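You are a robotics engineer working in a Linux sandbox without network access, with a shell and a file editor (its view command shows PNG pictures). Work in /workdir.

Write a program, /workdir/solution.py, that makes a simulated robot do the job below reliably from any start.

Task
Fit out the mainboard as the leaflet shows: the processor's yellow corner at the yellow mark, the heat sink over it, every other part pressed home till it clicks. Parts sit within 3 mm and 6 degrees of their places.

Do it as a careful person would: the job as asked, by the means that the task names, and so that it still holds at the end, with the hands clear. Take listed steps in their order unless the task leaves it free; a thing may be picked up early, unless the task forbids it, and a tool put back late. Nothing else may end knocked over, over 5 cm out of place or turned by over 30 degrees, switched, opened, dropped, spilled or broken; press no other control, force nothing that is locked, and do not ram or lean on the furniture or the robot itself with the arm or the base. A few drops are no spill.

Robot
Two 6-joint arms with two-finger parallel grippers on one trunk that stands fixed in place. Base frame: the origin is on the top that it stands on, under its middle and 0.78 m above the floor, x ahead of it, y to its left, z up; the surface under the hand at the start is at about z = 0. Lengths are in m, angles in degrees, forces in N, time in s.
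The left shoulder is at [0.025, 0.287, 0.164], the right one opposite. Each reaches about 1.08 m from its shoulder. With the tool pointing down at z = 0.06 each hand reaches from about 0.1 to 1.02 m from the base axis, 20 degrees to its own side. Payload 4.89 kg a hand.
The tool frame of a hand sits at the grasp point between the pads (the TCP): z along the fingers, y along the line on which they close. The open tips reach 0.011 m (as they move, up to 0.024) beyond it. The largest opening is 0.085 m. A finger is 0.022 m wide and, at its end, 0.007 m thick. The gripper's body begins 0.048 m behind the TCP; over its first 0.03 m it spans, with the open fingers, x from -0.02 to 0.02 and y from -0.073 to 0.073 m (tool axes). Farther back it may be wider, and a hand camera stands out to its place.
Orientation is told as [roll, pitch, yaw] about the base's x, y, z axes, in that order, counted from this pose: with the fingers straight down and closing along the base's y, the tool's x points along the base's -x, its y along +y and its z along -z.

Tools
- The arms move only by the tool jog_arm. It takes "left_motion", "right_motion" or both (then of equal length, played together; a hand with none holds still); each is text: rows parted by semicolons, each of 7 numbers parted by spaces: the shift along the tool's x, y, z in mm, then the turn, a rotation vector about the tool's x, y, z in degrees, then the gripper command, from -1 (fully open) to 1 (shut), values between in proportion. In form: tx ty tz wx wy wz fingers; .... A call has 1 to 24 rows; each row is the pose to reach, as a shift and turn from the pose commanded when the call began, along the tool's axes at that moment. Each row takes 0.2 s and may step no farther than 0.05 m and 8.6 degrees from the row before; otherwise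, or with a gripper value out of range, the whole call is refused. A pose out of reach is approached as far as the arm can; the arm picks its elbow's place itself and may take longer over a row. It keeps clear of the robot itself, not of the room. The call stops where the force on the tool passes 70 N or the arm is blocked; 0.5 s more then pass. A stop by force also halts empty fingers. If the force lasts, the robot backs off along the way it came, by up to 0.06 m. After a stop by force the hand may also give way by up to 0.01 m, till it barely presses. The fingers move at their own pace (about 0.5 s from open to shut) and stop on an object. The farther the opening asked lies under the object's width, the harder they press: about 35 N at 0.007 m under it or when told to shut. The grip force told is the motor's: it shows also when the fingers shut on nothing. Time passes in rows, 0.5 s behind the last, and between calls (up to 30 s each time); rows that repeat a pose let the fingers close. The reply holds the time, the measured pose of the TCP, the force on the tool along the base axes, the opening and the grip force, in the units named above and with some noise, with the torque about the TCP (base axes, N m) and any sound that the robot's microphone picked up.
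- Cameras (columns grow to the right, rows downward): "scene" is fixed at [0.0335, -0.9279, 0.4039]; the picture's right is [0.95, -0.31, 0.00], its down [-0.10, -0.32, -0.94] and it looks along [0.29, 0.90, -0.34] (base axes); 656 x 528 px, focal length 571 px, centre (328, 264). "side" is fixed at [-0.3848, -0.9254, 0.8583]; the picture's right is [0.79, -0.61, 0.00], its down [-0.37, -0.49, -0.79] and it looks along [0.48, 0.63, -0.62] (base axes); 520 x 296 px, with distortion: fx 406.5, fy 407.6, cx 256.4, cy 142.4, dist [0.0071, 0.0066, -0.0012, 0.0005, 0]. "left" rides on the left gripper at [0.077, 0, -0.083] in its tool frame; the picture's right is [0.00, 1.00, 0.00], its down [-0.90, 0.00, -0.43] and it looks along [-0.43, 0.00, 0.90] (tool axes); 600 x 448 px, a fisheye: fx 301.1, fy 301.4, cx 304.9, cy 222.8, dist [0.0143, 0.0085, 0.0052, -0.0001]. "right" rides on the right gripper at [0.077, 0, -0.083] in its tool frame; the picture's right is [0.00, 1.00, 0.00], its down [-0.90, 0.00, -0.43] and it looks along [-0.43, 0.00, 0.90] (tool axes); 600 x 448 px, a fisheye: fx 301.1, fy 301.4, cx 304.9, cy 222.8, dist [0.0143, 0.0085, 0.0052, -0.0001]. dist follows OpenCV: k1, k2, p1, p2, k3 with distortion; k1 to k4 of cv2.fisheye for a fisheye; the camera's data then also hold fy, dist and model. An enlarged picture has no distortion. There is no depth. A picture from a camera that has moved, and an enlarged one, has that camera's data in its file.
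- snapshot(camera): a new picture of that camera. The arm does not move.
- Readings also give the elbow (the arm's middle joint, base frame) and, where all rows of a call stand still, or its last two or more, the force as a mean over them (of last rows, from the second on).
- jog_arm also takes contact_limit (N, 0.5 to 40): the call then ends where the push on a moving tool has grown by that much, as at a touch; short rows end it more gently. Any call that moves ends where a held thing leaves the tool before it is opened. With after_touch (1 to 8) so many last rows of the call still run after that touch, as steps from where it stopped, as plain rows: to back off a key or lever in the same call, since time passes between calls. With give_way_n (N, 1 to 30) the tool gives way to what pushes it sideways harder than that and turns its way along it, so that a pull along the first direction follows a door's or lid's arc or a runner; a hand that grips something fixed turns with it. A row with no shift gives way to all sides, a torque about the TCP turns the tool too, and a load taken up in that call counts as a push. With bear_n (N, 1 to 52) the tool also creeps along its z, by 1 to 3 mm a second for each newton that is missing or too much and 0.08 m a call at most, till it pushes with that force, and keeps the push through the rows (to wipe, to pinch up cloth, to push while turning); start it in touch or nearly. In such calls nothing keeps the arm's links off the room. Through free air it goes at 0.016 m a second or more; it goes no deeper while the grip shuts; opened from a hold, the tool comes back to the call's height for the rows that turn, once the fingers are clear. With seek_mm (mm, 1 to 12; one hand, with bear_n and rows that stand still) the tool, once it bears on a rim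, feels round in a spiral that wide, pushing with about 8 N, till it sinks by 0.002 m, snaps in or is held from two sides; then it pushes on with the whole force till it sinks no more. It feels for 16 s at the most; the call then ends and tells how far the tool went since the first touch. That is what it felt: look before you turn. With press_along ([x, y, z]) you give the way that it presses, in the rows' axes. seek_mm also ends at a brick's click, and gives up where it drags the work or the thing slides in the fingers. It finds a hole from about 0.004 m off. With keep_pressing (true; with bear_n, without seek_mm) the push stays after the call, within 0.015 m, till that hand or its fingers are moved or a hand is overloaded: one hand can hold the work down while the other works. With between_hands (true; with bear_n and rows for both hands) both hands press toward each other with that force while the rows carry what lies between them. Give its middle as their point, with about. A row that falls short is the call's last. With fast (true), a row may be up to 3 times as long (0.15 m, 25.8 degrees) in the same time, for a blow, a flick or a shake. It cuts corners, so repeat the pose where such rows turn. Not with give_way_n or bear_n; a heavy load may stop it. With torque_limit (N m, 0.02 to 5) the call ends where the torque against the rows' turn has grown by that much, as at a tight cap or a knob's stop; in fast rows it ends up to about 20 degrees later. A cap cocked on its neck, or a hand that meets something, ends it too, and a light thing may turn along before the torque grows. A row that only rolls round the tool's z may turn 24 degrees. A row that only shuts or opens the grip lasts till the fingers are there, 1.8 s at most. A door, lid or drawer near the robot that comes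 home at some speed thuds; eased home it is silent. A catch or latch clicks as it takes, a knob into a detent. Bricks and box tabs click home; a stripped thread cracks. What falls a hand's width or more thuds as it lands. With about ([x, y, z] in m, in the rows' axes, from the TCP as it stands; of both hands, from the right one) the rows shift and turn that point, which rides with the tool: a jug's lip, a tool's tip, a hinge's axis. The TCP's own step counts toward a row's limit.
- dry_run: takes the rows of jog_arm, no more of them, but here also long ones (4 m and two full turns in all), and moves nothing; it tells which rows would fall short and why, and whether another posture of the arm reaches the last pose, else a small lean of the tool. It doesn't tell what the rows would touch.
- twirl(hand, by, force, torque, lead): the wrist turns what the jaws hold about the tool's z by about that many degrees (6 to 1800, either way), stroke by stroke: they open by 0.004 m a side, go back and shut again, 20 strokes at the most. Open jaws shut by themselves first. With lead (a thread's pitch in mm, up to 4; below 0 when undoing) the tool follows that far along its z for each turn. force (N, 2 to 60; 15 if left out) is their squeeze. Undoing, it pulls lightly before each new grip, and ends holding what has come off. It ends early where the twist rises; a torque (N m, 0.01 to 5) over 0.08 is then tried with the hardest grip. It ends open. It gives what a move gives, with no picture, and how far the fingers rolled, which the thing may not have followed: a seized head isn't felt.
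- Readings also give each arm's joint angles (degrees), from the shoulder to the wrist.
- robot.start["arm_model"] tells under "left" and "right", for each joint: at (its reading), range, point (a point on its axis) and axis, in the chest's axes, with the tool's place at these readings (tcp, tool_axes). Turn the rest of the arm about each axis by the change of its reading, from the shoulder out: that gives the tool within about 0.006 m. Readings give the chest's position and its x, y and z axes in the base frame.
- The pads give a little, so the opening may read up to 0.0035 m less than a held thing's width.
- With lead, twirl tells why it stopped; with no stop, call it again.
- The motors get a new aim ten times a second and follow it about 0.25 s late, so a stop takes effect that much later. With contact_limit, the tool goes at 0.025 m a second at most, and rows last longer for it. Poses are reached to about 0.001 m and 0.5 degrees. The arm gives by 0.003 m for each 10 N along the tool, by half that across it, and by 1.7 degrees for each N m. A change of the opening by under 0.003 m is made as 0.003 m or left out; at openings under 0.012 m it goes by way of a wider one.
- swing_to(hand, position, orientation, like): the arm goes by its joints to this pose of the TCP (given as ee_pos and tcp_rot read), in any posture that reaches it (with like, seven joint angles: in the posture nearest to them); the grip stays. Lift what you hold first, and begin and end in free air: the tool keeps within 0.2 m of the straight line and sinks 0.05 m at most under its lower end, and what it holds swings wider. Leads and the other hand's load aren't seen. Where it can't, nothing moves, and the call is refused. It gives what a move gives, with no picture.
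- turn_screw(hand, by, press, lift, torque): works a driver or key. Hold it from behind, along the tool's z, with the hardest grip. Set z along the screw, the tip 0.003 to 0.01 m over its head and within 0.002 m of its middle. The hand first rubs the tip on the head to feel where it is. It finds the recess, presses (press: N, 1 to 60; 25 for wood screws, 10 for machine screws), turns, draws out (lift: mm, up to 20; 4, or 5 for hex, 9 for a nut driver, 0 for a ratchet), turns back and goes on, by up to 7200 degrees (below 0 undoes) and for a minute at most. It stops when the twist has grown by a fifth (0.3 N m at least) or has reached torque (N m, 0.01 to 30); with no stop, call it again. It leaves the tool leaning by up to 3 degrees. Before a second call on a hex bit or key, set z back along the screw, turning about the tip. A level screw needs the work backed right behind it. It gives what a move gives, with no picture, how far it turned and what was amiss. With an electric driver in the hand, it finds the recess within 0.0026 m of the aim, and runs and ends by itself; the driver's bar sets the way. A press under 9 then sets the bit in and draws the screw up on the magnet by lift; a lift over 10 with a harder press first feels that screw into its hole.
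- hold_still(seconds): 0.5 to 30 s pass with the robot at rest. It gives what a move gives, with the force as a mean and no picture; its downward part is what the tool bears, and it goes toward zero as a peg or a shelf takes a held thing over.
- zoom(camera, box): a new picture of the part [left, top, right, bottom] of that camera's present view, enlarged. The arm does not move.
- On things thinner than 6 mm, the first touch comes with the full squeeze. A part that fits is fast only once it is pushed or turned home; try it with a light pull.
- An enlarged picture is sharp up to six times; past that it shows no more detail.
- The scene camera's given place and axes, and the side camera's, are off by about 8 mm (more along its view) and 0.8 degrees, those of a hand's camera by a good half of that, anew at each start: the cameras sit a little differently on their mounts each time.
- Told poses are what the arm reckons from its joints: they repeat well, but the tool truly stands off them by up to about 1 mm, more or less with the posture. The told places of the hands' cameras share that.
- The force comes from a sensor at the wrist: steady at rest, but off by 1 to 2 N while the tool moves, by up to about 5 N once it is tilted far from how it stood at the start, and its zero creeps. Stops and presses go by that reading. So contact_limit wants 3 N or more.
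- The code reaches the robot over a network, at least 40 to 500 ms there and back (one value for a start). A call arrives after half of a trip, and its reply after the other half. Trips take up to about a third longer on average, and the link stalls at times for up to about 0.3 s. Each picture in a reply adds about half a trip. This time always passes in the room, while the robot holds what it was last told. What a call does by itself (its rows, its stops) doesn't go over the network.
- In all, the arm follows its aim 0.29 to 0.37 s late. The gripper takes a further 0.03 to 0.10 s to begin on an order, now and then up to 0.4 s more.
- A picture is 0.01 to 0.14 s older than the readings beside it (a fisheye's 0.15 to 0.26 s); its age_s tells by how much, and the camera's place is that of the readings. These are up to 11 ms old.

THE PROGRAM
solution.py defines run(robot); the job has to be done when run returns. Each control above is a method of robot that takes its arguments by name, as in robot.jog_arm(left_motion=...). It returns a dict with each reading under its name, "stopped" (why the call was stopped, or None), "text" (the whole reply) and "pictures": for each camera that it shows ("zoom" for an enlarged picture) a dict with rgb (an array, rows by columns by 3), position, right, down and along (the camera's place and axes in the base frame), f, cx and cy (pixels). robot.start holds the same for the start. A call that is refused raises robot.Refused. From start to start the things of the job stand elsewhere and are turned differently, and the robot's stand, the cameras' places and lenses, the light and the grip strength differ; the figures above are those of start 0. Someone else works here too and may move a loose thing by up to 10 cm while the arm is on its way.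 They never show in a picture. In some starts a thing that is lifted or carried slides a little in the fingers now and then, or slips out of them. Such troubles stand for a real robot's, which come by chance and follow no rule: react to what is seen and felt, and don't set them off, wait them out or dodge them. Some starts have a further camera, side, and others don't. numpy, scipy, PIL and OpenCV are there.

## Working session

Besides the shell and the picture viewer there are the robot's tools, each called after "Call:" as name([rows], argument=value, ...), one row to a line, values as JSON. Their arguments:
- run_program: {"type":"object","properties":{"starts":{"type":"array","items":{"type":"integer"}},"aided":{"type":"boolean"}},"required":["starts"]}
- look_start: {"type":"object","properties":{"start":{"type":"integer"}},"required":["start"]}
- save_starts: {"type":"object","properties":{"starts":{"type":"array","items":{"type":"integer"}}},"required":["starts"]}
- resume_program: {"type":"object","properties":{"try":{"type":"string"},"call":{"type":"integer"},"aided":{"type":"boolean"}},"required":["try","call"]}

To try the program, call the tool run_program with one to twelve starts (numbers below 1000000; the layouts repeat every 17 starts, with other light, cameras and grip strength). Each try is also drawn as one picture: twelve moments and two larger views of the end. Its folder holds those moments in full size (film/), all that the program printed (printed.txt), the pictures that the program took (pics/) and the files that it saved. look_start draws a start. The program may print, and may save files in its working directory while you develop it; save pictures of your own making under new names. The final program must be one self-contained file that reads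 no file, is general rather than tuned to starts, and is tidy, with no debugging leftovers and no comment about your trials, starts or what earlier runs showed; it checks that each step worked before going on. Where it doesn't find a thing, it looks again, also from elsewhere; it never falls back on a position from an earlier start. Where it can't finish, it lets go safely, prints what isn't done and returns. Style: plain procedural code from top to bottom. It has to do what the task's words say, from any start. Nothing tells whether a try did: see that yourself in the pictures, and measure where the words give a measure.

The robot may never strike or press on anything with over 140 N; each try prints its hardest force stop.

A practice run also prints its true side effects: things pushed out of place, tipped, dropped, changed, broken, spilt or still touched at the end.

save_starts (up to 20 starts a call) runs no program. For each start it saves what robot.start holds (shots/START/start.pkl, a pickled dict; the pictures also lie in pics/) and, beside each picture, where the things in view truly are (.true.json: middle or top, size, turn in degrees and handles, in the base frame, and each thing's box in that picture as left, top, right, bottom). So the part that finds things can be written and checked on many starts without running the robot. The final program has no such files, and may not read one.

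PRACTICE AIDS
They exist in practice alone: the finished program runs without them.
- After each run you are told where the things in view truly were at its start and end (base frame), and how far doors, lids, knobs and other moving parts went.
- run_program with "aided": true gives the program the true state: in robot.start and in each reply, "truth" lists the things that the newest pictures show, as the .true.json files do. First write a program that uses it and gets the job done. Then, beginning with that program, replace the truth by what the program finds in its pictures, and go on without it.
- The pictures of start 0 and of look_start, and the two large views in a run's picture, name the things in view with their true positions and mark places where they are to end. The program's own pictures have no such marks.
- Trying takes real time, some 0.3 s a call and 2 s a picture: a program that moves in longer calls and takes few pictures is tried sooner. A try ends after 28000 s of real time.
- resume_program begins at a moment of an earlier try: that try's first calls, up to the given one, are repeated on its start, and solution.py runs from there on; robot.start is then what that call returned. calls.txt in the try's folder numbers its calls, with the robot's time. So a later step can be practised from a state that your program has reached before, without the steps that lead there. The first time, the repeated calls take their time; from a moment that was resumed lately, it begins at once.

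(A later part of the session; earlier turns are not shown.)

```bash
cd /workdir && cat src/c_arm.py src/d_things.py
```

```text
# ---------------------------------------------------------------- solids, to keep things clear of each other
# A solid is a box, rounded out by a radius, in one row: middle, three axes, half sizes, radius.


def solid(x0, x1, y0, y1, z0, z1, radius=0.0):
    low, high = np.array([x0, y0, z0], float), np.array([x1, y1, z1], float)
    return np.r_[(low + high) / 2, np.eye(3).ravel(), np.abs(high - low) / 2, radius]


def post(x, y, length, width, top, foot=0.0):
    return solid(x - length / 2, x + length / 2, y - width / 2, y + width / 2, foot, top)


def rod(a, b, radius):
    axes = frame(a, np.array([0.6, 0.7, 0.4]), b - a)[:3, :3].T
    return np.r_[(a + b) / 2, axes.ravel(), 0, 0, np.linalg.norm(b - a) / 2, radius]


def carried(pose, solids):
    solids = np.array(solids, float).reshape(-1, 16)
    solids[:, :3] = apply(pose, solids[:, :3])
    solids[:, 3:12] = (solids[:, 3:12].reshape(-1, 3, 3) @ pose[:3, :3].T).reshape(-1, 9)
    return solids


def grown(solids, by):
    return solids + by * np.eye(16)[15]


def extents(solids):
    """How far each solid reaches from its middle along x, y and z."""
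    return np.einsum("nij,ni->nj", np.abs(solids[:, 3:12].reshape(-1, 3, 3)), solids[:, 12:15]) + solids[:, 15:]


def gap(first, second, enough=30.0):
    """The least distance between two sets of solids (rather too small than too large), up to enough."""
    apart = second[None, :, :3] - first[:, None, :3]
    i, j = np.nonzero((np.abs(apart) - extents(first)[:, None] - extents(second)[None] < enough).all(axis=2))
    if len(i) == 0:
        return enough
    a, b, apart = first[i], second[j], apart[i, j]
    axes_a, axes_b = a[:, 3:12].reshape(-1, 3, 3), b[:, 3:12].reshape(-1, 3, 3)
    own = np.concatenate([axes_a, axes_b], axis=1)
    lines = np.concatenate([own, np.cross(axes_a[:, :, None], axes_b[:, None]).reshape(-1, 9, 3), apart[:, None],
                            apart[:, None] - own * (own @ apart[:, :, None])], axis=1)
    lines = unit(lines + 1e-7)
    widths = np.abs(lines @ own.transpose(0, 2, 1)) @ np.c_[a[:, 12:15], b[:, 12:15]][:, :, None]
    spaces = (np.abs(lines @ apart[:, :, None]) - widths)[:, :, 0].max(axis=1) - a[:, 15] - b[:, 15]
    return min(enough, spaces.min())


def behind(solids, points, eye):
    """Which of these points the solids hide from the eye."""
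    if len(solids) == 0 or len(points) == 0:
        return np.zeros(len(points), bool)
    sight = rod(eye, points.mean(axis=0), np.linalg.norm(points - points.mean(axis=0), axis=1).max())
    nearest = np.clip((solids[:, :3] - sight[:3]) @ sight[9:12], -sight[14], sight[14])[:, None] * sight[9:12] + sight[:3]
    solids = solids[np.linalg.norm(solids[:, :3] - nearest, axis=1) < np.linalg.norm(solids[:, 12:], axis=1) * 1.5 + sight[15]]
    axes, half = solids[:, 3:12].reshape(-1, 3, 3), np.maximum(solids[:, 12:15] + 0.85 * solids[:, 15:] - 0.4, 0)
    origin = np.einsum("nij,nj->ni", axes, eye - solids[:, :3])
    way = ((points - eye) @ axes.reshape(-1, 3).T).reshape(len(points), -1, 3) + 1e-9
    middle, spread = -origin / way, half / np.abs(way)
    enter, leave = (middle - spread).max(axis=2), (middle + spread).min(axis=2)
    return ((enter < leave) & (enter > 0) & (enter < 1)).any(axis=1)


# ---------------------------------------------------------------- the arms

HANDS = ("right", "left")
OTHER = dict(left="right", right="left")
MIRROR = dict(right=np.eye(4), left=np.diag([1.0, -1, 1, 1]))
SHOULDER = np.array([60.0, -420, 164])  # of the right arm; the left one is its mirror image
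UPPER_ARM, FOREARM, WRIST_OFFSET, WRIST, TOOL_LENGTH = 426.2, 392.0, 134.0, 100.0, 242.1
JOINT_RANGE = np.array([[-165, 165], [-90, 107], [12, 158], [-60, 265], [22, 158], [-173, 173]])
DOWN = turn(EY, 180)
WIDEST = 85.0


def joints_for(hand, tool):
    """The joint angles for this pose of the tool, or None where it is out of reach."""
    tool = MIRROR[hand] @ tool
    x, z = tool[:3, 0], tool[:3, 2]
    wrist = tool[:3, 3] - TOOL_LENGTH * z - SHOULDER
    radius = np.hypot(wrist[0], wrist[1])
    if radius < WRIST_OFFSET + 25:
        return None
    q1 = np.arctan2(wrist[1], wrist[0]) - np.arcsin(WRIST_OFFSET / radius)
    out, side = np.array([np.cos(q1), np.sin(q1), 0]), np.array([-np.sin(q1), np.cos(q1), 0])
    back = unit(np.cross(side, z))
    ahead, up = (wrist + WRIST * back) @ out, (wrist + WRIST * back)[2]
    bend = (ahead ** 2 + up ** 2 - UPPER_ARM ** 2 - FOREARM ** 2) / (2 * UPPER_ARM * FOREARM)
    if abs(bend) > 1:
        return None
    q3 = np.arccos(bend)
    q2 = np.arctan2(ahead, up) - np.arctan2(FOREARM * np.sin(q3), UPPER_ARM + FOREARM * bend)
    q = np.degrees([q1, q2, q3, q2 + q3 + np.arctan2(-back[2], -back @ out), np.arccos(np.clip(side @ z, -1, 1)),
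                    np.arctan2(np.cross(back, x) @ z, back @ x)])
    q[0] = wrapped(q[0])
    return q if (q > JOINT_RANGE[:, 0]).all() and (q < JOINT_RANGE[:, 1]).all() else None


def arm_at(hand, q):
    """The tool's pose at these joint angles, and the links as solids, from the shoulder outward."""
    q1, q2, q3, q4, q5, q6 = np.radians(q)
    out, side = np.array([np.cos(q1), np.sin(q1), 0]), np.array([-np.sin(q1), np.cos(q1), 0])
    elbow = SHOULDER + UPPER_ARM * (np.sin(q2) * out + np.cos(q2) * EZ)
    joint = elbow + FOREARM * (np.sin(q2 + q3) * out + np.cos(q2 + q3) * EZ)
    back = -np.cos(q4 - q2 - q3) * out - np.sin(q4 - q2 - q3) * EZ
    wrist = joint + WRIST_OFFSET * side - WRIST * back
    z = np.cos(q5) * side + np.sin(q5) * np.cross(back, side)
    x = np.cos(q6) * back + np.sin(q6) * np.cross(z, back)
    flip = np.diag(MIRROR[hand])[:3]
    links = [(SHOULDER, SHOULDER + 160 * side, 62), (SHOULDER + 138 * side, elbow + 138 * side, 52),
             (elbow, elbow + 160 * side, 62), (elbow, joint, 45),
             (joint - 15 * side, joint + WRIST_OFFSET * side, 44), (wrist + 125 * back, wrist, 44),
             (wrist - 25 * z, wrist + 70 * z, 44)]
    return (frame(flip * (wrist + TOOL_LENGTH * z), flip * x, flip * z),
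            np.array([rod(flip * a, flip * b, radius) for a, b, radius in links]))


def tip_ahead(opening):
    """How far the finger tips reach beyond the TCP."""
    return np.sqrt(57.15 ** 2 - (opening / 2 - 6) ** 2) - 33.15


@cache
def finger_solids(narrow, wide):
    """The room that the fingers take, in the tool's frame, while they go from one opening to the other."""
    inner, outer, tip, root = narrow / 2, wide / 2, tip_ahead(narrow), tip_ahead(wide) - 37
    solids = []
    for side in (-1, 1):
        solids += [solid(-half, half, side * inner, side * (outer + thick), back, front) for half, thick, back, front in
                   ((11, 6.5, root, tip), (7.3, 13, root, tip - 5), (17, 31, root - 20, tip - 37))]
        joint, knuckle = np.array([0, side * (outer + 24), root - 10]), np.array([0, side * (52 + wide / 7), -64 - wide / 4])
        solids += [*carried(frame(joint, EX, knuckle - joint), solid(-17, 17, -10, 10, 0, np.linalg.norm(knuckle - joint) + 9))]
    return np.array(solids)


HAND_BODY = np.array([solid(-21, 21, -46, 46, -92, -48), solid(-30, 30, -34, 34, -135, -85, 10),
                      solid(-56, -35, -25, 25, -120, -82), solid(38, 92, -20, 20, -122, -84, 4)])
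FOOT = np.array([rod(SHOULDER * [1, s, 0], SHOULDER * [1, s, z], radius)
                 for s in (-1, 1) for z, radius in ((0.05, 78), (1.1, 63))])

OWN_ROOM = 10.0  # how far the robot keeps from itself, at the least

# ---------------------------------------------------------------- talking to the robot

now = dict(clicks=0)  # the robot, its newest reply, the hand at work, and how many clicks have been heard
commanded = {}  # by hand: the pose last commanded, and how many readings bear it out
opening_asked = dict(left=WIDEST, right=WIDEST)
held = dict(left=None, right=None)  # a thing's name, and its pose in the tool's frame
riders = {}  # by name: the pose in the tool's frame of a thing that is stuck to the one held


def tool_of(hand):
    pose = shift(*np.array(now["reply"][hand + "_ee_pos"]) * 1000)
    pose[:3, :3] = Rotation.from_euler("xyz", now["reply"][hand + "_tcp_rot"], degrees=True).as_matrix()
    return pose @ DOWN


def joints_of(hand):
    return np.delete(np.array(now["reply"][hand + "_joint angles"], float), 2)


def opening_of(hand):
    return now["reply"][hand + "_width"] * 1000


def call(control, **arguments):
    """Uses one of the robot's controls, and counts the clicks that it hears."""
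    reply = getattr(now["robot"], control)(**arguments)
    now["clicks"] += any(text.startswith("heard") and "snap" in text for text in reply["text"].splitlines())
    return reply


def rows_text(hand, poses):
    """The rows for these poses. Their turns run on past half a circle without a jump."""
    rows, last = [], np.zeros(3)
    for pose in poses:
        step = to_step(inverse(aim_of(hand)) @ pose)
        last = min((step[3:], step[3:] - 360 * unit(step[3:])), key=lambda turned: np.linalg.norm(turned - last))
        rows.append([*step[:3], *last, np.clip(1 - 2 * opening_asked[hand] / WIDEST, -1, 1)])
    return {hand + "_motion": "; ".join(" ".join(f"{number:.3f}" for number in row) for row in rows)}


def robot_agrees(hand, poses):
    """Asks the robot whether it would follow this path to its end."""
    some = [poses[n] for n in np.unique(np.linspace(0, len(poses) - 1, 24).round().astype(int))]
    try:
        return "fall short" not in call("dry_run", **rows_text(hand, some))["text"]
    except now["robot"].Refused:
        return True


def jog(hand, poses, opening=None, **options):
    """Leads the tool through these poses, a row each. Gives why it was stopped, or None.

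    Rows count from the commanded pose. That isn't told, so it is reckoned along and drawn toward the readings.
    """
    if opening is not None:
        opening_asked[hand] = opening
    while poses:
        aim, readings = commanded.get(hand, (tool_of(hand), 1))
        steps = [to_step(inverse(aim) @ pose) for pose in poses[:24]]
        steps = steps[:next((n for n, step in enumerate(steps) if np.linalg.norm(step[3:]) > 160), 24)]
        now["reply"] = call("jog_arm", **rows_text(hand, poses[:len(steps)]), **options)
        aim = poses[len(steps) - 1]
        miss = to_step(inverse(aim) @ tool_of(hand))
        if now["reply"]["stopped"] or "bear_n" in options or np.abs(miss).max() > 2:
            commanded[hand] = tool_of(hand), 1
        elif np.abs(steps).max() > 1:
            commanded[hand] = between(aim, tool_of(hand), 1 / (readings + 1)), min(readings + 1, 4)
        if now["reply"]["stopped"] or np.linalg.norm(miss[:3]) > 6 or np.linalg.norm(miss[3:]) > 3:
            return now["reply"]["stopped"] or "fell short"
        poses = poses[len(steps):]
    return None


def aim_of(hand):
    return commanded.get(hand, (tool_of(hand), 1))[0]


def between(start, goal, share):
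    return start @ from_step(to_step(inverse(start) @ goal) * share)


def line(start, goal, stride=40.0):
    step = to_step(inverse(start) @ goal)
    count = int(max(np.linalg.norm(step[:3]) / stride, np.linalg.norm(step[3:]) / 7)) + 1
    return [between(start, goal, (n + 1) / count) for n in range(count)]


def slide(hand, goal, stride=20.0, **options):
    return jog(hand, line(aim_of(hand), goal, stride), **options)


def set_fingers(hand, opening):
    return jog(hand, [aim_of(hand)], opening)


# ---------------------------------------------------------------- what the things look like
# A part's frame has its origin in the middle of what it rests on when it is fitted, and z up.
# The board's frame has its origin on the bench under the processor's socket, x toward the regulators' seats.

QUARTERS = [turn(EZ, 90 * n) for n in range(4)]
HALVES = QUARTERS[::2]
CORNERS = [(x, y) for x in (-1, 1) for y in (-1, 1)]


def moved(pose, pieces):
    return [apply(pose, piece) for piece in pieces]


def finned(length, width, height, count):
    return [block(0, 0, length, width, 0, 2.4)] + [block(0, y, length, 1.5, 2.4, height)
                                                   for y in np.linspace(0.75 - width / 2, width / 2 - 0.75, count)]


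def plate(x, y, length, width):
    return np.vstack([block(x, y, length, width, 0, 7), block(x, y, length - 2, width - 2, 7, 8)])


def well(x, y, length, width, foot, top, wall, chamfer=1.5):
    """Four walls round a hole, with a chamfer at its mouth."""
    a, b = length / 2, width / 2
    cut = [(0, foot), (0, top), (wall - chamfer, top), (wall, top - chamfer), (wall, foot)]
    return ([np.array([[x + u, y + s * (b - v), z] for u in (-a, a) for v, z in cut]) for s in (-1, 1)]
            + [np.array([[x + s * (a - v), y + u, z] for u in (wall - b, b - wall) for v, z in cut]) for s in (-1, 1)])


def corner_guides(x, y, length, width, foot, top, leg, wall):
    return [box(x + u * length / 2, x + u * (length / 2 - p), y + v * width / 2, y + v * (width / 2 - q), foot, top)
            for u, v in CORNERS for p, q in ((leg, wall), (wall, leg))]


def bounds(pieces):
    return [solid(*np.c_[piece.min(axis=0), piece.max(axis=0)].ravel()) for piece in pieces]


def kind(pieces, solids=None, **more):
    shape = make_shape(pieces, max(0.8, np.ptp(np.vstack(pieces), axis=0).max() / 90))
    low, high = shape["corners"].min(axis=0), shape["corners"].max(axis=0)
    return dict(shape=shape, solids=np.array(bounds(pieces) if solids is None else solids), middle=(low + high) / 2,
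                size=high - low, radius=np.linalg.norm(high - low) / 2, **more)


def card_kind(tab, rear, front, top, cooler):
    """Its gold tab, its plate, its bracket, its cooler and its connector. It lies on bracket and cooler, at a slope."""
    return kind([box(-0.8, 0.8, -tab / 2, tab / 2, 0, 9), box(-0.8, 0.8, rear, front, 9, top),
                 box(-15, 2.6, front, front + 2, 5.8, top + 12), box(-11, -0.8, -cooler / 2, cooler / 2, 17, top - 4.2),
                 box(-12.6, -0.8, front - 16, front, 19.7, 36)], top=top, front=front, bare=(rear + 10, cooler / 2 + 13),
                slope=np.degrees(4 / (front + cooler / 2)))


MEMORY_ROWS = (-66, -88, 66, 88)
CAPACITORS = [(-57, y) for y in range(-42, 43, 12)] + [(-140, -50), (-140, 10), (-120, 20), (-120, 30)]
CELL_CLIPS = [piece for n in range(4) for piece in
              moved(shift(-129, -26) @ turn(EZ, 45 + 90 * n), [box(10.4, 13.2, -2.5, 2.5, 12, 20)])]
SEAT_GUIDES = (corner_guides(0, 0, 44.2, 44.2, 17, 20, 10, 2.5) + corner_guides(-115, -80, 39, 39, 12, 18, 7, 2)
               + corner_guides(65, -26, 19.1, 47.1, 12, 18, 7, 2) + corner_guides(65, 26, 19.1, 47.1, 12, 18, 7, 2))
BOARD_FITTINGS = ([block(0, 0, 44.2, 44.2, 12, 16.8), block(-115, -80, 31, 30, 12, 14)]
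                  + [block(65, y, 11, 38, 12, 14) for y in (-26, 26)]
                  + [block(-78, y, 6, 7, 12, 24) for y in MEMORY_ROWS]
                  + [cone(2.5, 2.5, 12, 32, 0, y, 12) for y in (-40, 40)] + [cone(8.5, 8.5, 12, 17, -129, -26)])
BOARD_WELLS = ([(40 * u, 40 * v, 10, 10, 12, 21.4, 2.65) for u, v in CORNERS] + [(-91, -46, 11.6, 11.6, 12, 19, 3.05)]
               + [(-5, y, 139.6, 7.7, 12, 21, 2.8) for y in MEMORY_ROWS]
               + [(-95, 47, 8.2, 91, 12, 22, 3), (-135, 72, 8.2, 41, 12, 22, 3)])
HOLDER_WELLS = [(19, -4, 8.2, 91, 8, 16.5, 3), (-19, 10, 8.2, 41, 8, 16.5, 3)]
RACK_WELLS = [(0, y, 139.6, 7.7, 8, 16, 2.8) for y in (-40.5, -13.5, 13.5, 40.5)]
TRAY_WELLS = [(100, y, 11.4, 11.4, 8, 17.2, 3.35) for y in (4, -32, -68, -104)] + [(100, -143.8, 12.1, 12.1, 8, 14.6, 3.27)]


def fixture_kind(pieces, wells, more_solids=()):
    return kind(pieces + [piece for row in wells for piece in well(*row)],
                bounds(pieces) + [post(*row[:4], row[5]) for row in wells] + list(more_solids))


KINDS = {
    "processor": kind([block(0, 0, 37.5, 37.5, 0, 1.2), block(0, 0, 36.4, 29, 1.2, 4.4),
                       prism([(-17.5, 13.5), (-6, 13.5), (-17.5, 2)], 4.4, 4.5)]),
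    "regulator heat sink": kind(finned(14, 42, 24, 11), [post(0, 0, 14, 42, 24)]),
    "chipset heat sink": kind(finned(34, 34, 18, 9), [post(0, 0, 34, 34, 18)]),
    "beeper": kind([cone(7, 7, 0, 11.2), cone(7, 6.2, 11.2, 12), cone(4.55, 4.55, 12, 12.05), cone(2.4, 2.4, -4.5, 0),
                    cone(1.6, 2.4, -5.5, -4.5)], [post(0, 0, 14, 14, 12), post(0, 0, 4.8, 4.8, 0, -5.5)]),
    "coin cell": kind([cone(10, 10, 0, 3.2)]),
    "memory stick": kind([block(0, 0, 133, 1.3, 0, 9), box(-66.5, -46.3, -2.6, 2.6, 9, 35.6), box(-46.3, 66.5, -2.6, 2.6, 9, 35.6)]
                         + [block(12 * n - 35.7, 0, 2.1, 4, 35.6, 35.7) for n in range(8)],
                         [post(0, 0, 133, 1.3, 9), post(0, 0, 133, 5.2, 35.6, 9)]),
    "round heat sink": kind([prism([(u * p, v * q) for u, v in CORNERS for p, q in ((48, 43), (46.5, 46.5), (43, 48))], 0, 3),
                             block(0, 0, 55.8, 55.8, 27, 30), cone(12, 12, 30, 30.1)]
                            + corner_guides(0, 0, 55.8, 55.8, 30, 35, 12, 2.4)
                            + [cone(2.9, 2.9, 3, 3.05, x, y, 12) for x in (-40, 0, 40) for y in (-40, 40)],
                            [post(0, 0, 96, 96, 3), post(0, 0, 55.8, 55.8, 30)]
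                            + bounds(corner_guides(0, 0, 55.8, 55.8, 30, 35, 12, 2.4))),
    "push pin": kind([cone(7, 7, 10, 23.2), cone(7, 6.2, 23.2, 24), cone(5.5, 7, 8, 10), cone(5.5, 5.5, 0, 8),
                      cone(2, 2, -7, 0), cone(1.1, 2, -8.5, -7)],
                     [post(0, 0, 14, 14, 24), post(0, 0, 4, 4, 0, -8.5)]),
    "fan": kind([block(0, 0, 50, 50, 0, 15), cone(23, 23, 15, 15.05), cone(9, 9, 15, 15.1)], [post(0, 0, 50, 50, 15)]),
    "blue card": card_kind(84, -68.3, 78.3, 58, 67.4),
    "yellow card": card_kind(34, -35.8, 53, 54, 24.2),
    "board": fixture_kind([box(-162, 92, -138, 154, 0, 8)] + BOARD_FITTINGS + SEAT_GUIDES + CELL_CLIPS
                          + [block(0, 0, 34, 34, 16.8, 17), cone(4, 4, 17, 17.1, -129, -26, 12),
                             prism([(-34, 34), (-18, 34), (-34, 18)], 12, 12.8)], BOARD_WELLS,
                          [solid(-150, 80, -114, 130, 0, 12), solid(-64, 73, 108, 132, 0, 38),
                           solid(-66, -12, -115, -104, 0, 27), *[post(x, y, 7, 7, 22) for x, y in CAPACITORS],
                           *[post(-5, y, 140, 7, 21) for y in (-99, -77, 77, 99)],
                           *[post(x, y, 26, 26, 17) for x in (-144, 74) for y in (-109, 125)]]),
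    "tray": fixture_kind([plate(45.5, -68, 155, 200)], TRAY_WELLS, [post(0, 0, 28, 28, 14.8), post(0, -58, 14, 14, 14.8)]),
    "rack": fixture_kind([plate(0, 0, 156, 112)], RACK_WELLS),
    "holder": fixture_kind([plate(0, 0, 80, 176)], HOLDER_WELLS),
    "leaflet": kind([box(0, 192, -208, 208, 0, 1.5), apply(turn(EY, 26), box(0, 1.5, -208, 208, 0, 315))],
                    [*carried(turn(EY, 25), solid(0, 16, -208, 208, 0, 325)), solid(0, 192, -208, 208, 0, 2),
                     solid(100, 192, -170, 170, 0, 200)]),
}
ROOM = np.array([solid(-150, 1200, -1500, 1200, -50, 0), solid(-45, 45, -45, 45, 0, 130, 10), solid(-90, -90, 0, 0, 0, 450, 45),
                 solid(800, 1500, -1500, 1200, 0, 700)])
NEXT_STATION = np.array([solid(150, 800, -1500, -585, 0, 130), solid(520, 800, -1500, -640, 0, 300)])  # y from the board
LEAFLET_ZONE = carried(shift(530) @ turn(EY, 24), solid(0, 250, -350, 350, 0, 335))  # kept clear of till it is found

things = {}  # by name: kind and pose
fitted = {}  # by a part's name: its step of the job


def solids_of(name):
    return carried(things[name]["pose"], KINDS[things[name]["kind"]]["solids"])


def middle_of(name):
    return apply(things[name]["pose"], KINDS[things[name]["kind"]]["middle"])


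def arm_solids(hand, q, working_end):
    tool, links = arm_at(hand, q)
    return np.vstack([links, carried(tool, HAND_BODY), carried(tool, working_end)])


def in_hand(name):
    return name in riders or any(load and load[0] == name for load in held.values())


def on_bench(but=()):
    """The solids of the arms' feet and of all things that aren't in a hand."""
    return np.vstack([FOOT] + [solids_of(name) for name in things if name not in but and not in_hand(name)])


def standing_about(but=()):
    """All solids that an arm has to keep clear of, apart from the arms."""
    next_station = carried(shift(y=things["board"]["pose"][1, 3] if "board" in things else 0), NEXT_STATION)
    return np.vstack([ROOM, next_station, grown(FOOT, OWN_ROOM), on_bench(but)] + [LEAFLET_ZONE] * ("leaflet" not in things))
```

```bash
cd /workdir && cat src/e_move.py src/f_look.py src/g_plan.py
```

```text
# ---------------------------------------------------------------- getting about

LOW_THINGS = np.array([solid(-150, 1200, -1500, 1200, -50, 30)])  # where things may lie that haven't been seen
ASIDE, BEHIND = np.array([-60, -18, 95, 77, 90]), np.array([-162, 5, 65, 70, 90])  # postures of a waiting arm


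def arm_room(hand, tool, around):
    """By how much the arm keeps clear of these solids, of itself and of its joints' ends; below 0 where it doesn't."""
    q = joints_for(hand, tool)
    if q is None:
        return -99.0
    links, body = arm_at(hand, q)[1], carried(tool, HAND_BODY)
    outer = np.vstack([body, carried(tool, finger_solids(WIDEST, WIDEST)), links[4:]])
    return min(gap(body, around) - 5, gap(links[2:], around) - 12, gap(body, links[3:5]) - 5,
               gap(outer, np.vstack([links[:2], FOOT])) - OWN_ROOM, 2 * np.abs(q[:, None] - JOINT_RANGE).min() - 8)


def working_end(hand):
    """The fingers and what they hold, as solids in the tool's frame."""
    fingers = finger_solids(*sorted((opening_of(hand), max(opening_of(hand), opening_asked[hand]))))
    loads = [held[hand], *riders.items()] if held[hand] else []
    return np.vstack([fingers] + [carried(pose, KINDS[things[name]["kind"]]["solids"]) for name, pose in loads])


def sweep(hand, start, goal, straight):
    """Poses from start to goal along which the joints turn evenly: on a straight line, or round the arm's base."""
    first, last = joints_for(hand, start), joints_for(hand, goal)
    if first is None or last is None:
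        return None
    base = apply(MIRROR[hand], SHOULDER)
    a, b = start[:3, 3] - base, goal[:3, 3] - base
    poses = []
    for share in np.linspace(0, 1, 61):
        pose = arm_at(hand, first + share * (last - first))[0]
        way = a + share * (b - a)
        if not straight:
            way[:2] = (pose[:3, 3] - base)[:2]
        pose[:3, 3] = base + way
        poses.append(pose)
    return poses


def paced(poses, stride):
    """Rows along this path that start and end gently."""
    steps = [to_step(inverse(a) @ b) for a, b in zip(poses, poses[1:])]
    run = np.cumsum([0] + [max(np.linalg.norm(s[:3]) / stride, np.linalg.norm(s[3:]) / 7.5) + 1e-9 for s in steps])
    marks = np.linspace(0, run[-1], int(run[-1]) + 2)[1:-1] if run[-1] < 2 else np.linspace(0.5, run[-1] - 0.5, int(run[-1]) + 1)
    places = np.interp(marks, run, np.arange(len(poses)))
    return [between(poses[int(n)], poses[int(n) + 1], n % 1) for n in places] + [poses[-1]]


def path_is_clear(hand, poses, around):
    """The working end may begin and end close to things, but has to keep well clear of them on the way."""
    end = working_end(hand)
    own = np.vstack([around, LOW_THINGS])
    at_ends = [gap(carried(pose, end), own) for pose in (poses[0], poses[-1])]
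    least = min(0.0, *(arm_room(hand, pose, around) - 0.5 for pose in (poses[0], poses[-1])))
    joints = [joints_for(hand, pose) for pose in poses]
    if any(q is None for q in joints) or np.abs(np.diff(joints, axis=0)).max() > 25:
        return False
    for pose, q in zip(poses, joints):
        if arm_room(hand, pose, around) < least:
            return False
        need = min(12, *(room - 0.5 + 0.3 * np.linalg.norm((pose - at)[:2, 3])
                         for room, at in zip(at_ends, (poses[0], poses[-1]))))
        if gap(carried(pose, end), np.vstack([own, arm_at(hand, q)[1][:2]])) < need:
            return False
    return True


def leg(hand, start, goal, around, before=()):
    """Rows that follow those before from one pose up, across and down to another, as low as is safe; else None."""
    for height in (0, 70, 100, 140, 190, 260, 340, 420):
        if height == 0 or height > min(start[2, 3], goal[2, 3]):
            up, over = (shift(z=max(0, height - pose[2, 3])) @ pose for pose in (start, goal))
            for straight in (True, False):
                across = sweep(hand, up, over, straight)
                poses = [start, *line(start, up), *across[1:-1], over, *line(over, goal)] if across else None
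                if poses and path_is_clear(hand, [start] + paced(poses, 15), around):
                    rows = [*before, *paced(poses, 30 if held[hand] else 45)]
                    if robot_agrees(hand, rows):
                        return rows
    return None


def route(hand, goal):
    """Rows that lead the tool to the goal, if need be by way of a posture with the arm drawn in."""
    other = arm_solids(OTHER[hand], joints_of(OTHER[hand]), working_end(OTHER[hand]))
    start, around = aim_of(hand), np.vstack([standing_about(), grown(other, OWN_ROOM)])
    if arm_room(hand, goal, around) < -3:
        return None
    rows, last = leg(hand, start, goal, around), joints_for(hand, goal)
    for swing, wrist in ((10, last[5]), (last[0], last[5]), (-30, joints_of(hand)[5]), (35, 0)):
        if rows is None:
            via = arm_at(hand, [swing, -18, 103, 85, 90, wrist])[0]
            first = leg(hand, start, via, around)
            rows = first and leg(hand, via, goal, around, first)
    return rows


def is_across(hand, pose):
    """Whether this is well on the other arm's side."""
    return (MIRROR[hand] @ pose)[1, 3] > 200


def is_parked(hand, posture):
    return np.abs(joints_of(hand)[:5] - posture).max() < 6


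def park(hand, posture):
    """Swings an arm out of the other one's way."""
    if not (held[hand] or is_parked(hand, BEHIND) or is_parked(hand, posture)):
        jog(hand, route(hand, arm_at(hand, [*posture, np.clip(joints_of(hand)[5], -90, 90)])[0]) or [])


def travel(hand, goal, onward=()):
    """Takes the tool through free air to a goal from which it can go on to these poses. Gives why it didn't, or None."""
    if now.get("hand") != hand or is_across(hand, goal):
        park(OTHER[hand], BEHIND if is_across(hand, goal) else ASIDE)
        now["hand"] = hand
    for _ in range(2):
        rows = route(hand, goal)
        if rows and (not onward or robot_agrees(hand, [*rows, *onward])):
            return jog(hand, rows)
        if is_parked(OTHER[hand], BEHIND):
            break
        park(OTHER[hand], BEHIND)
    return "no way there"


def other_arm(hand):
    """The other arm as solids: as it stands if it holds something, else as far out of this hand's way as it gets."""
    if held[OTHER[hand]]:
        return arm_solids(OTHER[hand], joints_of(OTHER[hand]), finger_solids(now["grip"], now["grip"]))
    return arm_at(OTHER[hand], [*BEHIND, 0])[1]


def all_round(hand, but=()):
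    """All that this hand has to keep clear of."""
    return np.vstack([standing_about(but), grown(other_arm(hand), OWN_ROOM)])


# ---------------------------------------------------------------- looking with a hand's camera

CAMERA = frame([77, 0, -83], EY, np.array([-0.4292, 0, 0.9033]))  # in the tool's frame, as drawn
mount = dict(left=CAMERA, right=CAMERA)  # how each camera truly sits


def zoom(hand, points):
    """An enlarged picture that takes in these points."""
    lens, tool = now["robot"].start["pictures"][hand], tool_of(hand)
    wide = dict(pose=tool @ mount[hand], f=np.array([lens["f"], lens["fy"]]),
                centre=np.array([lens["cx"], lens["cy"]]), dist=list(lens["dist"]))
    pixels, size = project(wide, points), np.array(lens["rgb"].shape[1::-1])
    half = np.clip(np.ptp(pixels, axis=0).max() / 2, 30, size.min() / 2)
    middle = np.clip((pixels.min(axis=0) + pixels.max(axis=0)) / 2, half, size - half)
    picture = call("zoom", camera=hand, box=[float(n) for n in (*(middle - half), *(middle + half))])["pictures"]["zoom"]
    return dict(rgb=picture["rgb"], pose=wide["pose"], f=picture["f"], centre=np.array([picture["cx"], picture["cy"]]) - 0.5,
                hand=hand, tool=tool, opening=opening_of(hand), subject=points, covers=[],
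                arms=np.vstack([arm_at(side, joints_of(side))[1] for side in HANDS]))


def ball(centre, radius):
    return centre + radius * np.vstack([np.eye(3), -np.eye(3)])


def with_covers(view, name):
    """Notes in the view what may stand in front of this thing."""
    load = held[view["hand"]]
    own = finger_solids(view["opening"], view["opening"])
    if load and load[0] != name:
        own = np.vstack([own, carried(load[1], KINDS[things[load[0]]["kind"]]["solids"])])
    view["covers"] = np.vstack([on_bench([name]), carried(view["tool"], own), other_arm(view["hand"])])
    return view


def best_fit(shape, starts, views, slack, axes, favour, reaches=(2.0, 1.2, 0.7, 0.5)):
    """The best pose, with its score, of a shape fitted from the first of these poses on and, with less favour, from the rest."""
    fits = [fit_edges(shape, start, views, slack, reaches, axes) for start in starts]
    return fits[np.argmax([score * (favour if number else 1) for number, (_, score) in enumerate(fits)])]


def fit_thing(name, views, slack, axes, starts=(), favour=0.65, **options):
    """Fits a thing to these views, from its known pose on and from these others."""
    return best_fit(KINDS[things[name]["kind"]]["shape"], [things[name]["pose"], *starts],
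                    [with_covers(view, name) for view in views], slack, axes, favour, **options)


def round_about(pose, by=2.5):
    return [shift(*apply(quarter, by * EX)) @ pose for quarter in QUARTERS]


def aimed_at(centre, distance, slant, azimuth):
    """The tool's pose when its camera looks at this point from there."""
    side = turn(EZ, azimuth)
    toward = (side @ turn(EY, slant))[:3, 2]
    return frame(centre + distance * toward, -side[:3, 1], -toward) @ inverse(CAMERA)


def viewpoint(hand, points, distance, name=None, unlike=(), slants=(25, 5, 45)):
    """The nearest pose of the tool from which the camera sees these points, from another side than those given."""
    centre, start = points.mean(axis=0), joints_of(hand)
    around, options = all_round(hand), []
    covers = np.vstack([on_bench([name]), other_arm(hand)])
    for slant in slants:
        for azimuth in range(0, 360, 20):
            tool = aimed_at(centre, distance, slant, azimuth)
            q, toward = joints_for(hand, tool), apply(tool, CAMERA[:3, 3]) - centre
            if q is not None and all(angle_between(toward, other) > 28 for other in unlike):
                options.append((np.abs(q - start).max() + 3 * abs(slant - slants[0]), tool))
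    best = (np.inf, None)
    for effort, tool in sorted(options, key=lambda option: option[0]):
        if effort < best[0] and gap(carried(tool, working_end(hand)), around) > 12 and arm_room(hand, tool, around) > 14:
            eye, own = apply(tool, CAMERA[:3, 3]), arm_at(hand, joints_for(hand, tool))[1][:2]
            effort += 300 * behind(np.vstack([covers, own]), points, eye).mean()
            best = min(best, (effort, tool), key=lambda option: option[0])
    return best[1]


def look_from(hand, tool, subject):
    """A list with an enlarged picture of these points from this pose of the tool; empty if the hand doesn't get there."""
    if not held[hand]:
        opening_asked[hand] = WIDEST
    return [zoom(hand, subject)] if tool is not None and travel(hand, tool) is None else []


def look_round(hand, points, name=None, count=2, nearest=155):
    """Enlarged pictures of these points from several sides."""
    centre = points.mean(axis=0)
    radius = np.linalg.norm(points - centre, axis=1).max()
    views, sides = [], []
    for _ in range(count + 2):
        tools = (viewpoint(hand, points, distance + radius, name, sides) for distance in nearest + np.array([0, 65, 165]))
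        tool = next((tool for tool in tools if tool is not None), None)
        if tool is None or len(views) == count:
            break
        sides.append(apply(tool, CAMERA[:3, 3]) - centre)
        views += look_from(hand, tool, ball(centre, 1.15 * radius + 10))
    return views


def outline_of(name):
    """The corners of the box round a thing, drawn in a little."""
    form = KINDS[things[name]["kind"]]
    return apply(things[name]["pose"], form["middle"] + 0.45 * form["size"] * box(-1, 1, -1, 1, -1, 1))


# ---------------------------------------------------------------- how each part is taken and where it goes

SPINS = [turn(EZ, degrees) for degrees in range(0, 360, 15)]
ALL_ROUND = range(-180, 180, 15)


def pinches(centre, closing, width, face, tilts, depths, offsets=(0,), up=EZ, drawback=0.0):
    """Ways to take a part by two opposite faces, each with a cost that falls as more of the face is under the pads.

    face gives their half sizes, across and up. The tool is tilted about the line on which it closes;
    its tips go past the centre by a depth, and it stands beside it by an offset.
    """
    axes = frame(np.array(centre, float), np.cross(closing, up), up)
    grid = np.linspace(-0.95, 0.95, 20)
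    points = np.array([[u * face[0], 0, v * face[1]] for u in grid for v in grid])
    found = []
    for tilt in tilts:
        way = turn(EY, tilt) @ DOWN
        across, ahead = points @ way[:3, 0], points @ way[:3, 2]
        for depth in depths:
            for offset in offsets:
                inset = np.minimum(11 - np.abs(across - offset), depth - ahead)
                area = 4 * face[0] * face[1] * np.clip(inset / 1.5, 0, 1).mean()
                cost = drawback + 15 / np.sqrt(area + 1e-3) + 0.04 * abs(offset)
                found += [dict(pose=axes @ way @ shift(offset, 0, depth - tip_ahead(width)) @ side, width=width, cost=cost,
                               way=(int(np.argmax(closing)), tilt, n)) for n, side in enumerate(HALVES)
                          if area > min(14, 2 * face[0] * face[1])]
    return found


def card_pinches(name):
    """By its top edge, by its bracket, by its plate on either side of its cooler, and across its height."""
    front, top = KINDS[name]["front"], KINDS[name]["top"]
    return (pinches((0, 0, top - 1.5), EX, 3, (30, 1.5), (0,), (1.3,))
            + pinches((-6.2, front + 1, top + 6), EY, 2, (8.8, 6), range(-180, 180, 10), range(0, 8), range(-9, 10), drawback=3)
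            + [grasp for y in KINDS[name]["bare"] for grasp in
               pinches((0, y, top - 6), EX, 1.6, (11, 6), (0, -20, 20, -40, 40), (0, 5), (0, -4, 4), drawback=5)]
            + pinches((0, 0, top / 2), EZ, top, (10, 0.8), (0, 180), (1.5, 2.5, 5, 8), up=EX, drawback=3))


STEPS = (0, -3, 3, -5, 5, -7, 7, -9, 9)
# turns: how the part may be turned and still be the same. entry: how far over its seat it begins to meet it.
# clicks: whether it has to be pressed home. stands: where it can be stood up, if not on the bench.
# short: how far over its seat it is let go, to be pressed home afterwards. lean: how far the tool may lean at its seat.
HANDLING = {
    "processor": dict(turns=[np.eye(4)], entry=3, clicks=False,
                      stands=("tray", [shift(z=14.8) @ quarter for quarter in QUARTERS]),
                      grasps=pinches((0, 0, 2.2), EX, 37.5, (15, 2.2), (0,), (1.9, 1.2))
                      + pinches((0, 0, 2.2), EX, 37.5, (15, 2.2), ALL_ROUND, (-4, -2, 0, 1.2, 3), STEPS, drawback=1)),
    "regulator heat sink": dict(turns=HALVES, entry=4, clicks=True,
                                grasps=pinches((0, 0, 13), EX, 14, (20, 11), (0, -15, 15), (3, 0, -3))
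                                + pinches((0, 0, 12), EX, 14, (20, 11), range(30, 331, 15), (-10, -5, 0), drawback=0.5)
                                + pinches((0, 0, 12), EY, 42, (7, 12), ALL_ROUND, (-3, 0, 3, 5), STEPS, drawback=0.3)),
    "chipset heat sink": dict(turns=HALVES, entry=4, clicks=True,
                              grasps=[grasp for closing in (EY, EX) for grasp in
                                      pinches((0, 0, 9), closing, 34, (17, 9), ALL_ROUND, (-2, 1, 4), (0, -5, 5))]),
    "beeper": dict(turns=SPINS, entry=5.5, clicks=True,
                   stands=("tray", [shift(*TRAY_WELLS[4][:2], 14.6)]),
                   grasps=pinches((0, 0, 6), EY, 14, (2.5, 6), ALL_ROUND, (2, 3, 4, 5), STEPS)
                   + pinches((0, 0, 3.25), EZ, 17.5, (4, 4), (0, -15, 15), (4,), up=EX, drawback=2)),
    "coin cell": dict(turns=SPINS, entry=3.5, clicks=True, short=5.5, stands=("tray", [shift(0, -58, 14.8)]),
                      grasps=pinches((0, 0, 1.6), EY, 20, (8, 1.6), (0,), (2.2,))
                      + pinches((0, 0, 1.6), EY, 20, (8, 1.6), (0,), (1.0, 0.6), drawback=0.5)
                      + pinches((0, 0, 1.6), EY, 20, (3, 1.6), ALL_ROUND, (1, 2, 3, 4), STEPS, drawback=1)),
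    "memory stick": dict(turns=[np.eye(4)], entry=7, clicks=True,
                         stands=("rack", [shift(*row[:2], 8.2) @ half for row in RACK_WELLS for half in HALVES]),
                         grasps=pinches((0, 0, 24), EY, 5.2, (55, 11.6), (0, -15, 15), (2, -2), (0, -20, 20, -40, 40))
                         + [grasp for x in (-52, 0, 52) for grasp in
                            pinches((x, 0, 17.8), EZ, 35.6, (14, 2.6), (0, 180), (1.9, 1.3, 5), up=EY, drawback=1)]),
    "round heat sink": dict(turns=HALVES, entry=12.5, clicks=False,
                            grasps=[grasp for closing in (EX, EY) for grasp in
                                    pinches((0, 0, 28.5), closing, 55.8, (14, 1.5), (0,), (6,))]),
    "push pin": dict(turns=SPINS, entry=8.5, clicks=True,
                     stands=("tray", [shift(*row[:2], 17.2) for row in TRAY_WELLS[:4]]),
                     grasps=pinches((0, 0, 17), EY, 14, (2.5, 7), ALL_ROUND, (2, 3, 4, 5, 6.5), STEPS)
                     + pinches((0, 0, 7.75), EZ, 32.5, (4, 4), (0, -15, 15), (4,), up=EX, drawback=2)),
    "fan": dict(turns=QUARTERS, entry=5, clicks=True,
                grasps=pinches((0, 0, 7.5), EY, 50, (20, 7.5), ALL_ROUND, (-1, 2, 4), (0, -5, 5))),
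    "blue card": dict(turns=[np.eye(4)], entry=7.7, clicks=True, short=5.5, lean=72, grasps=card_pinches("blue card"),
                      stands=("holder", [shift(*HOLDER_WELLS[0][:2], 8.2) @ half for half in HALVES])),
    "yellow card": dict(turns=[np.eye(4)], entry=7.7, clicks=True, short=5.5, lean=72, grasps=card_pinches("yellow card"),
                        stands=("holder", [shift(*HOLDER_WELLS[1][:2], 8.2) @ half for half in HALVES])),
}

# The leaflet's steps in their order: the part, what it goes on, and its place there.
JOB = ([("processor", "board", shift(0, 0, 17))]
       + [("regulator heat sink", "board", shift(65, y, 14)) for y in (26, -26)]
       + [("chipset heat sink", "board", shift(-115, -80, 14)), ("beeper", "board", shift(-91, -46, 19)),
          ("coin cell", "board", shift(-129, -26, 17))]
       + [("memory stick", "board", shift(-5, y, 14.3)) for y in MEMORY_ROWS]
       + [("round heat sink", "board", shift(0, 0, 21.4))]
       + [("push pin", "round heat sink", shift(x, y, 3)) for x, y in ((40, 40), (-40, -40), (40, -40), (-40, 40))]
       + [("fan", "round heat sink", shift(0, 0, 30)),
          ("yellow card", "board", shift(-135, 72, 14.5)), ("blue card", "board", shift(-95, 47, 14.3))])


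# ---------------------------------------------------------------- planning a move


def lean_costs(poses, grasp, limit, low_camera):
    """For each pose of a part, what it costs that the tool leans, and that its camera is on the low side."""
    lean = np.degrees(np.arccos(np.clip(-poses[:, 2, :3] @ grasp["pose"][:3, 2], -1, 1)))
    dip = np.maximum(0, -poses[:, 2, :3] @ grasp["pose"][:3, 0])
    return np.where(lean <= limit, 1.5 * (lean / limit) ** 2 + low_camera * dip, np.inf)


def fits(name, grasp):
    """Whether the fingers keep clear of the rest of the part in this grasp."""
    if "fits" not in grasp:
        fingers = carried(grasp["pose"], finger_solids(grasp["width"] + 2, grasp["width"] + 6))
        grasp["fits"] = gap(fingers, KINDS[NAMES[name]]["solids"], 1) > 0.9
    return grasp["fits"]


def cheapest_reach(hand, grasp, poses, costs, around, wrist, known, finger_room=0.5):
    """Of these poses of a part, the one at which the hand holds it with most ease: its cost, number and wrist angle."""
    best = (np.inf, None, None)
    fingers = finger_solids(grasp["width"], grasp["width"] + 4)
    for n in np.argsort(costs):
        if costs[n] >= best[0]:
            break
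        tool, key = poses[n] @ grasp["pose"], (hand, n, grasp["way"], *grasp["pose"][:3, 3] // 8)
        if key not in known:
            passed = (tool, tool @ shift(z=-45), shift(z=25) @ tool)
            known[key] = min(arm_room(hand, pose, around) for pose in passed), joints_for(hand, tool)
        room, q = known[key]
        if room >= 0:
            cost = costs[n] + 0.05 * max(0, 15 - room) + abs(q[5] - wrist) / 500
            room = gap(carried(tool, fingers), around, 4) if cost < best[0] else -99
            if room > finger_room and cost + 0.12 * (4 - room) ** 2 < best[0]:
                best = cost + 0.12 * (4 - room) ** 2, n, q[5]
    return best


def plan_move(name, targets, lean_limit, shunned=(), drawbacks=0.0):
    """The best hand and grasp to bring a part to one of these poses, or None.

    shunned lists what has failed: hands, hands with ways to grasp, and None for each time that no plan was found;
    then the fingers may brush other things. Gives the hand, the grasp, how the part's frame is turned for it,
    and the target's number.
    """
    if len(targets) == 0:
        return None
    handling = HANDLING[things[name]["kind"]]
    starts = things[name]["pose"] @ np.array(handling["turns"])
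    targets = shift(z=handling.get("short", 0.7)) @ np.array(targets)
    around = {hand: all_round(hand, [name]) for hand in HANDS}
    ways, leans = {grasp["way"]: grasp for grasp in handling["grasps"]}, {}
    for way, grasp in ways.items():
        at_start, at_end = lean_costs(starts, grasp, 62, 0.2), lean_costs(targets, grasp, lean_limit, 1.5) + drawbacks
        leans[way] = at_start.min() + at_end.min(), at_start, at_end
    awkward = {hand: 0.8 * (hand != now["hand"]) + 1.5 * is_across(hand, starts[0]) + 0.5 * shunned.count(hand) for hand in HANDS}
    options = [(grasp["cost"] + awkward[hand] + 2.0 * failures, hand, grasp)
               for grasp in handling["grasps"] for hand in HANDS if (failures := shunned.count((hand, grasp["way"]))) < 2]
    best, known_starts, known_ends = (np.inf, None), {}, {}
    for cost, hand, grasp in sorted(options, key=lambda option: option[0] + leans[option[2]["way"]][0]):
        least, at_start, at_end = leans[grasp["way"]]
        if cost + least >= best[0]:
            break
        if not fits(name, grasp):
            continue
        first, start, wrist = cheapest_reach(hand, grasp, starts, at_start, around[hand], joints_of(hand)[5], known_starts,
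                                             0.5 - min(2, shunned.count(None)))
        if cost + first + at_end.min() < best[0]:
            second, end, _ = cheapest_reach(hand, grasp, targets, at_end, around[hand], wrist, known_ends)
            if cost + first + second < best[0]:
                best = cost + first + second, (hand, grasp, handling["turns"][start], end)
    return best[1]


def free_spots(name, count=5):
    """Places on the bench with room round them, near the part and the board."""
    radius = KINDS[things[name]["kind"]]["radius"]
    around = standing_about([name])[1:]
    spots = [np.array([x, y, 0.0]) for x in range(160, 661, 25) for y in range(-480, 481, 25)]
    spots.sort(key=lambda spot: np.linalg.norm(spot - middle_of(name)) + 1.2 * np.linalg.norm(spot - middle_of("board")))
    chosen = []
    for spot in spots:
        if len(chosen) < count and all(np.linalg.norm(spot - other) > 70 for other in chosen):
            if gap(rod(spot, spot + 60 * EZ, radius)[None], around) > 24:
                chosen.append(spot)
    return chosen


def resting_poses(name, attitudes):
    """The part's poses when it is laid on the bench at a free spot, turned in one of these ways."""
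    form = KINDS[things[name]["kind"]]
    poses = []
    for spot in free_spots(name):
        for attitude in attitudes:
            centred = attitude @ shift(*-form["middle"])
            lowest = apply(centred, form["shape"]["corners"])[:, 2].min()
            poses += [shift(*spot[:2], -lowest) @ turn(EZ, yaw) @ centred for yaw in range(0, 360, 45)]
    return poses


def placed_on(fixture, places):
    """The poses of these places on a fixture, or on the bench."""
    return (things[fixture]["pose"] if fixture else np.eye(4)) @ np.array(places).reshape(-1, 4, 4)


def free_stands(name):
    """Where the part can be stood upright: on what, and its poses there."""
    handling, own = HANDLING[things[name]["kind"]], KINDS[things[name]["kind"]]["solids"]
    if "stands" not in handling:
        return None, resting_poses(name, [np.eye(4)])
    fixture, places = handling["stands"]
    if fixture not in things:
        return None, []
    around = standing_about([name, fixture])
    return fixture, [place @ spin for place in places for spin in handling["turns"]
                     if gap(carried(things[fixture]["pose"] @ place, own), around) > 2]


def lying_places(name):
    return None, resting_poses(name, steady_attitudes(name))


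def offers_at(meeting, giver, grasp, grasps, around):
    """The grasps by which the other hand can take a part that is held out in this pose, the best first."""
    tool = meeting @ grasp["pose"]
    if tool[2, 2] > -0.2 or arm_room(giver, tool, around) < 15:
        return []
    arm = arm_solids(giver, joints_for(giver, tool), finger_solids(grasp["width"], grasp["width"]))
    around = np.vstack([around, grown(arm, OWN_ROOM)])
    return [offer for offer in sorted(grasps, key=lambda offer: offer["cost"])
            if offer["way"][:2] == (1, 0) and abs((offer["pose"] - grasp["pose"])[0, 3]) > 65
            and all(arm_room(OTHER[giver], meeting @ offer["pose"] @ shift(z=-back), around) > 15 for back in (0, 45))]


def plan_hand_over(name):
    """A hand and a grasp by which to hold a part out, the part's pose then, and the other hand's grasps; or None."""
    grasps, pose = HANDLING[things[name]["kind"]]["grasps"], things[name]["pose"][None]
    around = standing_about([name])
    meetings = [shift(x, 0, z) @ quarter @ turn(EX, roll) for x, z in ((330, 130), (280, 190))
                for quarter in HALVES + QUARTERS[1::2] for roll in (45, -45)]
    takings = [(grasp["cost"] + cheapest_reach(hand, grasp, pose, lean_costs(pose, grasp, 62, 0), around, 0, {})[0], hand, grasp)
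               for hand in HANDS for grasp in grasps if grasp["width"] > 20 and abs(grasp["pose"][0, 3]) > 20]
    for cost, giver, grasp in sorted(takings, key=lambda taking: taking[0] + 2 * is_across(taking[1], pose[0])):
        for meeting in meetings if cost < np.inf else []:
            offers = offers_at(meeting, giver, grasp, grasps, around)
            if offers:
                return giver, grasp, meeting, offers
    return None


def holds_on(name, hand, pose, around):
    """For each way to grasp a part in this pose, the best grasp of this hand with its cost; the cheapest first."""
    known, found = {}, {}
    for grasp in sorted(HANDLING[NAMES[name]]["grasps"], key=lambda grasp: grasp["cost"]):
        lean = lean_costs(pose[None], grasp, 62, 0)
        if grasp["way"] not in found and lean < np.inf and fits(name, grasp):
            cost = grasp["cost"] + cheapest_reach(hand, grasp, pose[None], lean, around, 0, known)[0]
            found.update({grasp["way"]: (cost, grasp)} if cost < np.inf else {})
    return sorted(found.values(), key=lambda hold: hold[0])


def plan_parting(name, other):
    """A hand and a grasp by which to hold out a card with another stuck to it, its pose then, and a grasp of the other."""
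    pose, stuck = things[name]["pose"], inverse(things[name]["pose"]) @ things[other]["pose"]
    around = standing_about([name, other])
    for hand in sorted(HANDS, key=lambda hand: is_across(hand, pose)):
        for _, grasp in holds_on(name, hand, pose, standing_about([name])):
            for half in HALVES:
                meeting = shift(330, 0, 150) @ half @ turn(EY, -90 * np.sign(pose[2, 0])) @ shift(*-stuck[:3, 3] / 2)
                tool = meeting @ grasp["pose"]
                if (MIRROR[hand] @ tool)[1, 3] < -50 and arm_room(hand, tool, around) > 15:
                    arm = grown(arm_solids(hand, joints_for(hand, tool), finger_solids(WIDEST, WIDEST)), 3 * OWN_ROOM)
                    in_the_way = np.vstack([around, arm, carried(meeting, KINDS[NAMES[name]]["solids"])])
                    for _, offer in holds_on(other, OTHER[hand], meeting @ stuck, in_the_way):
                        return hand, grasp, meeting, offer
    return None
```

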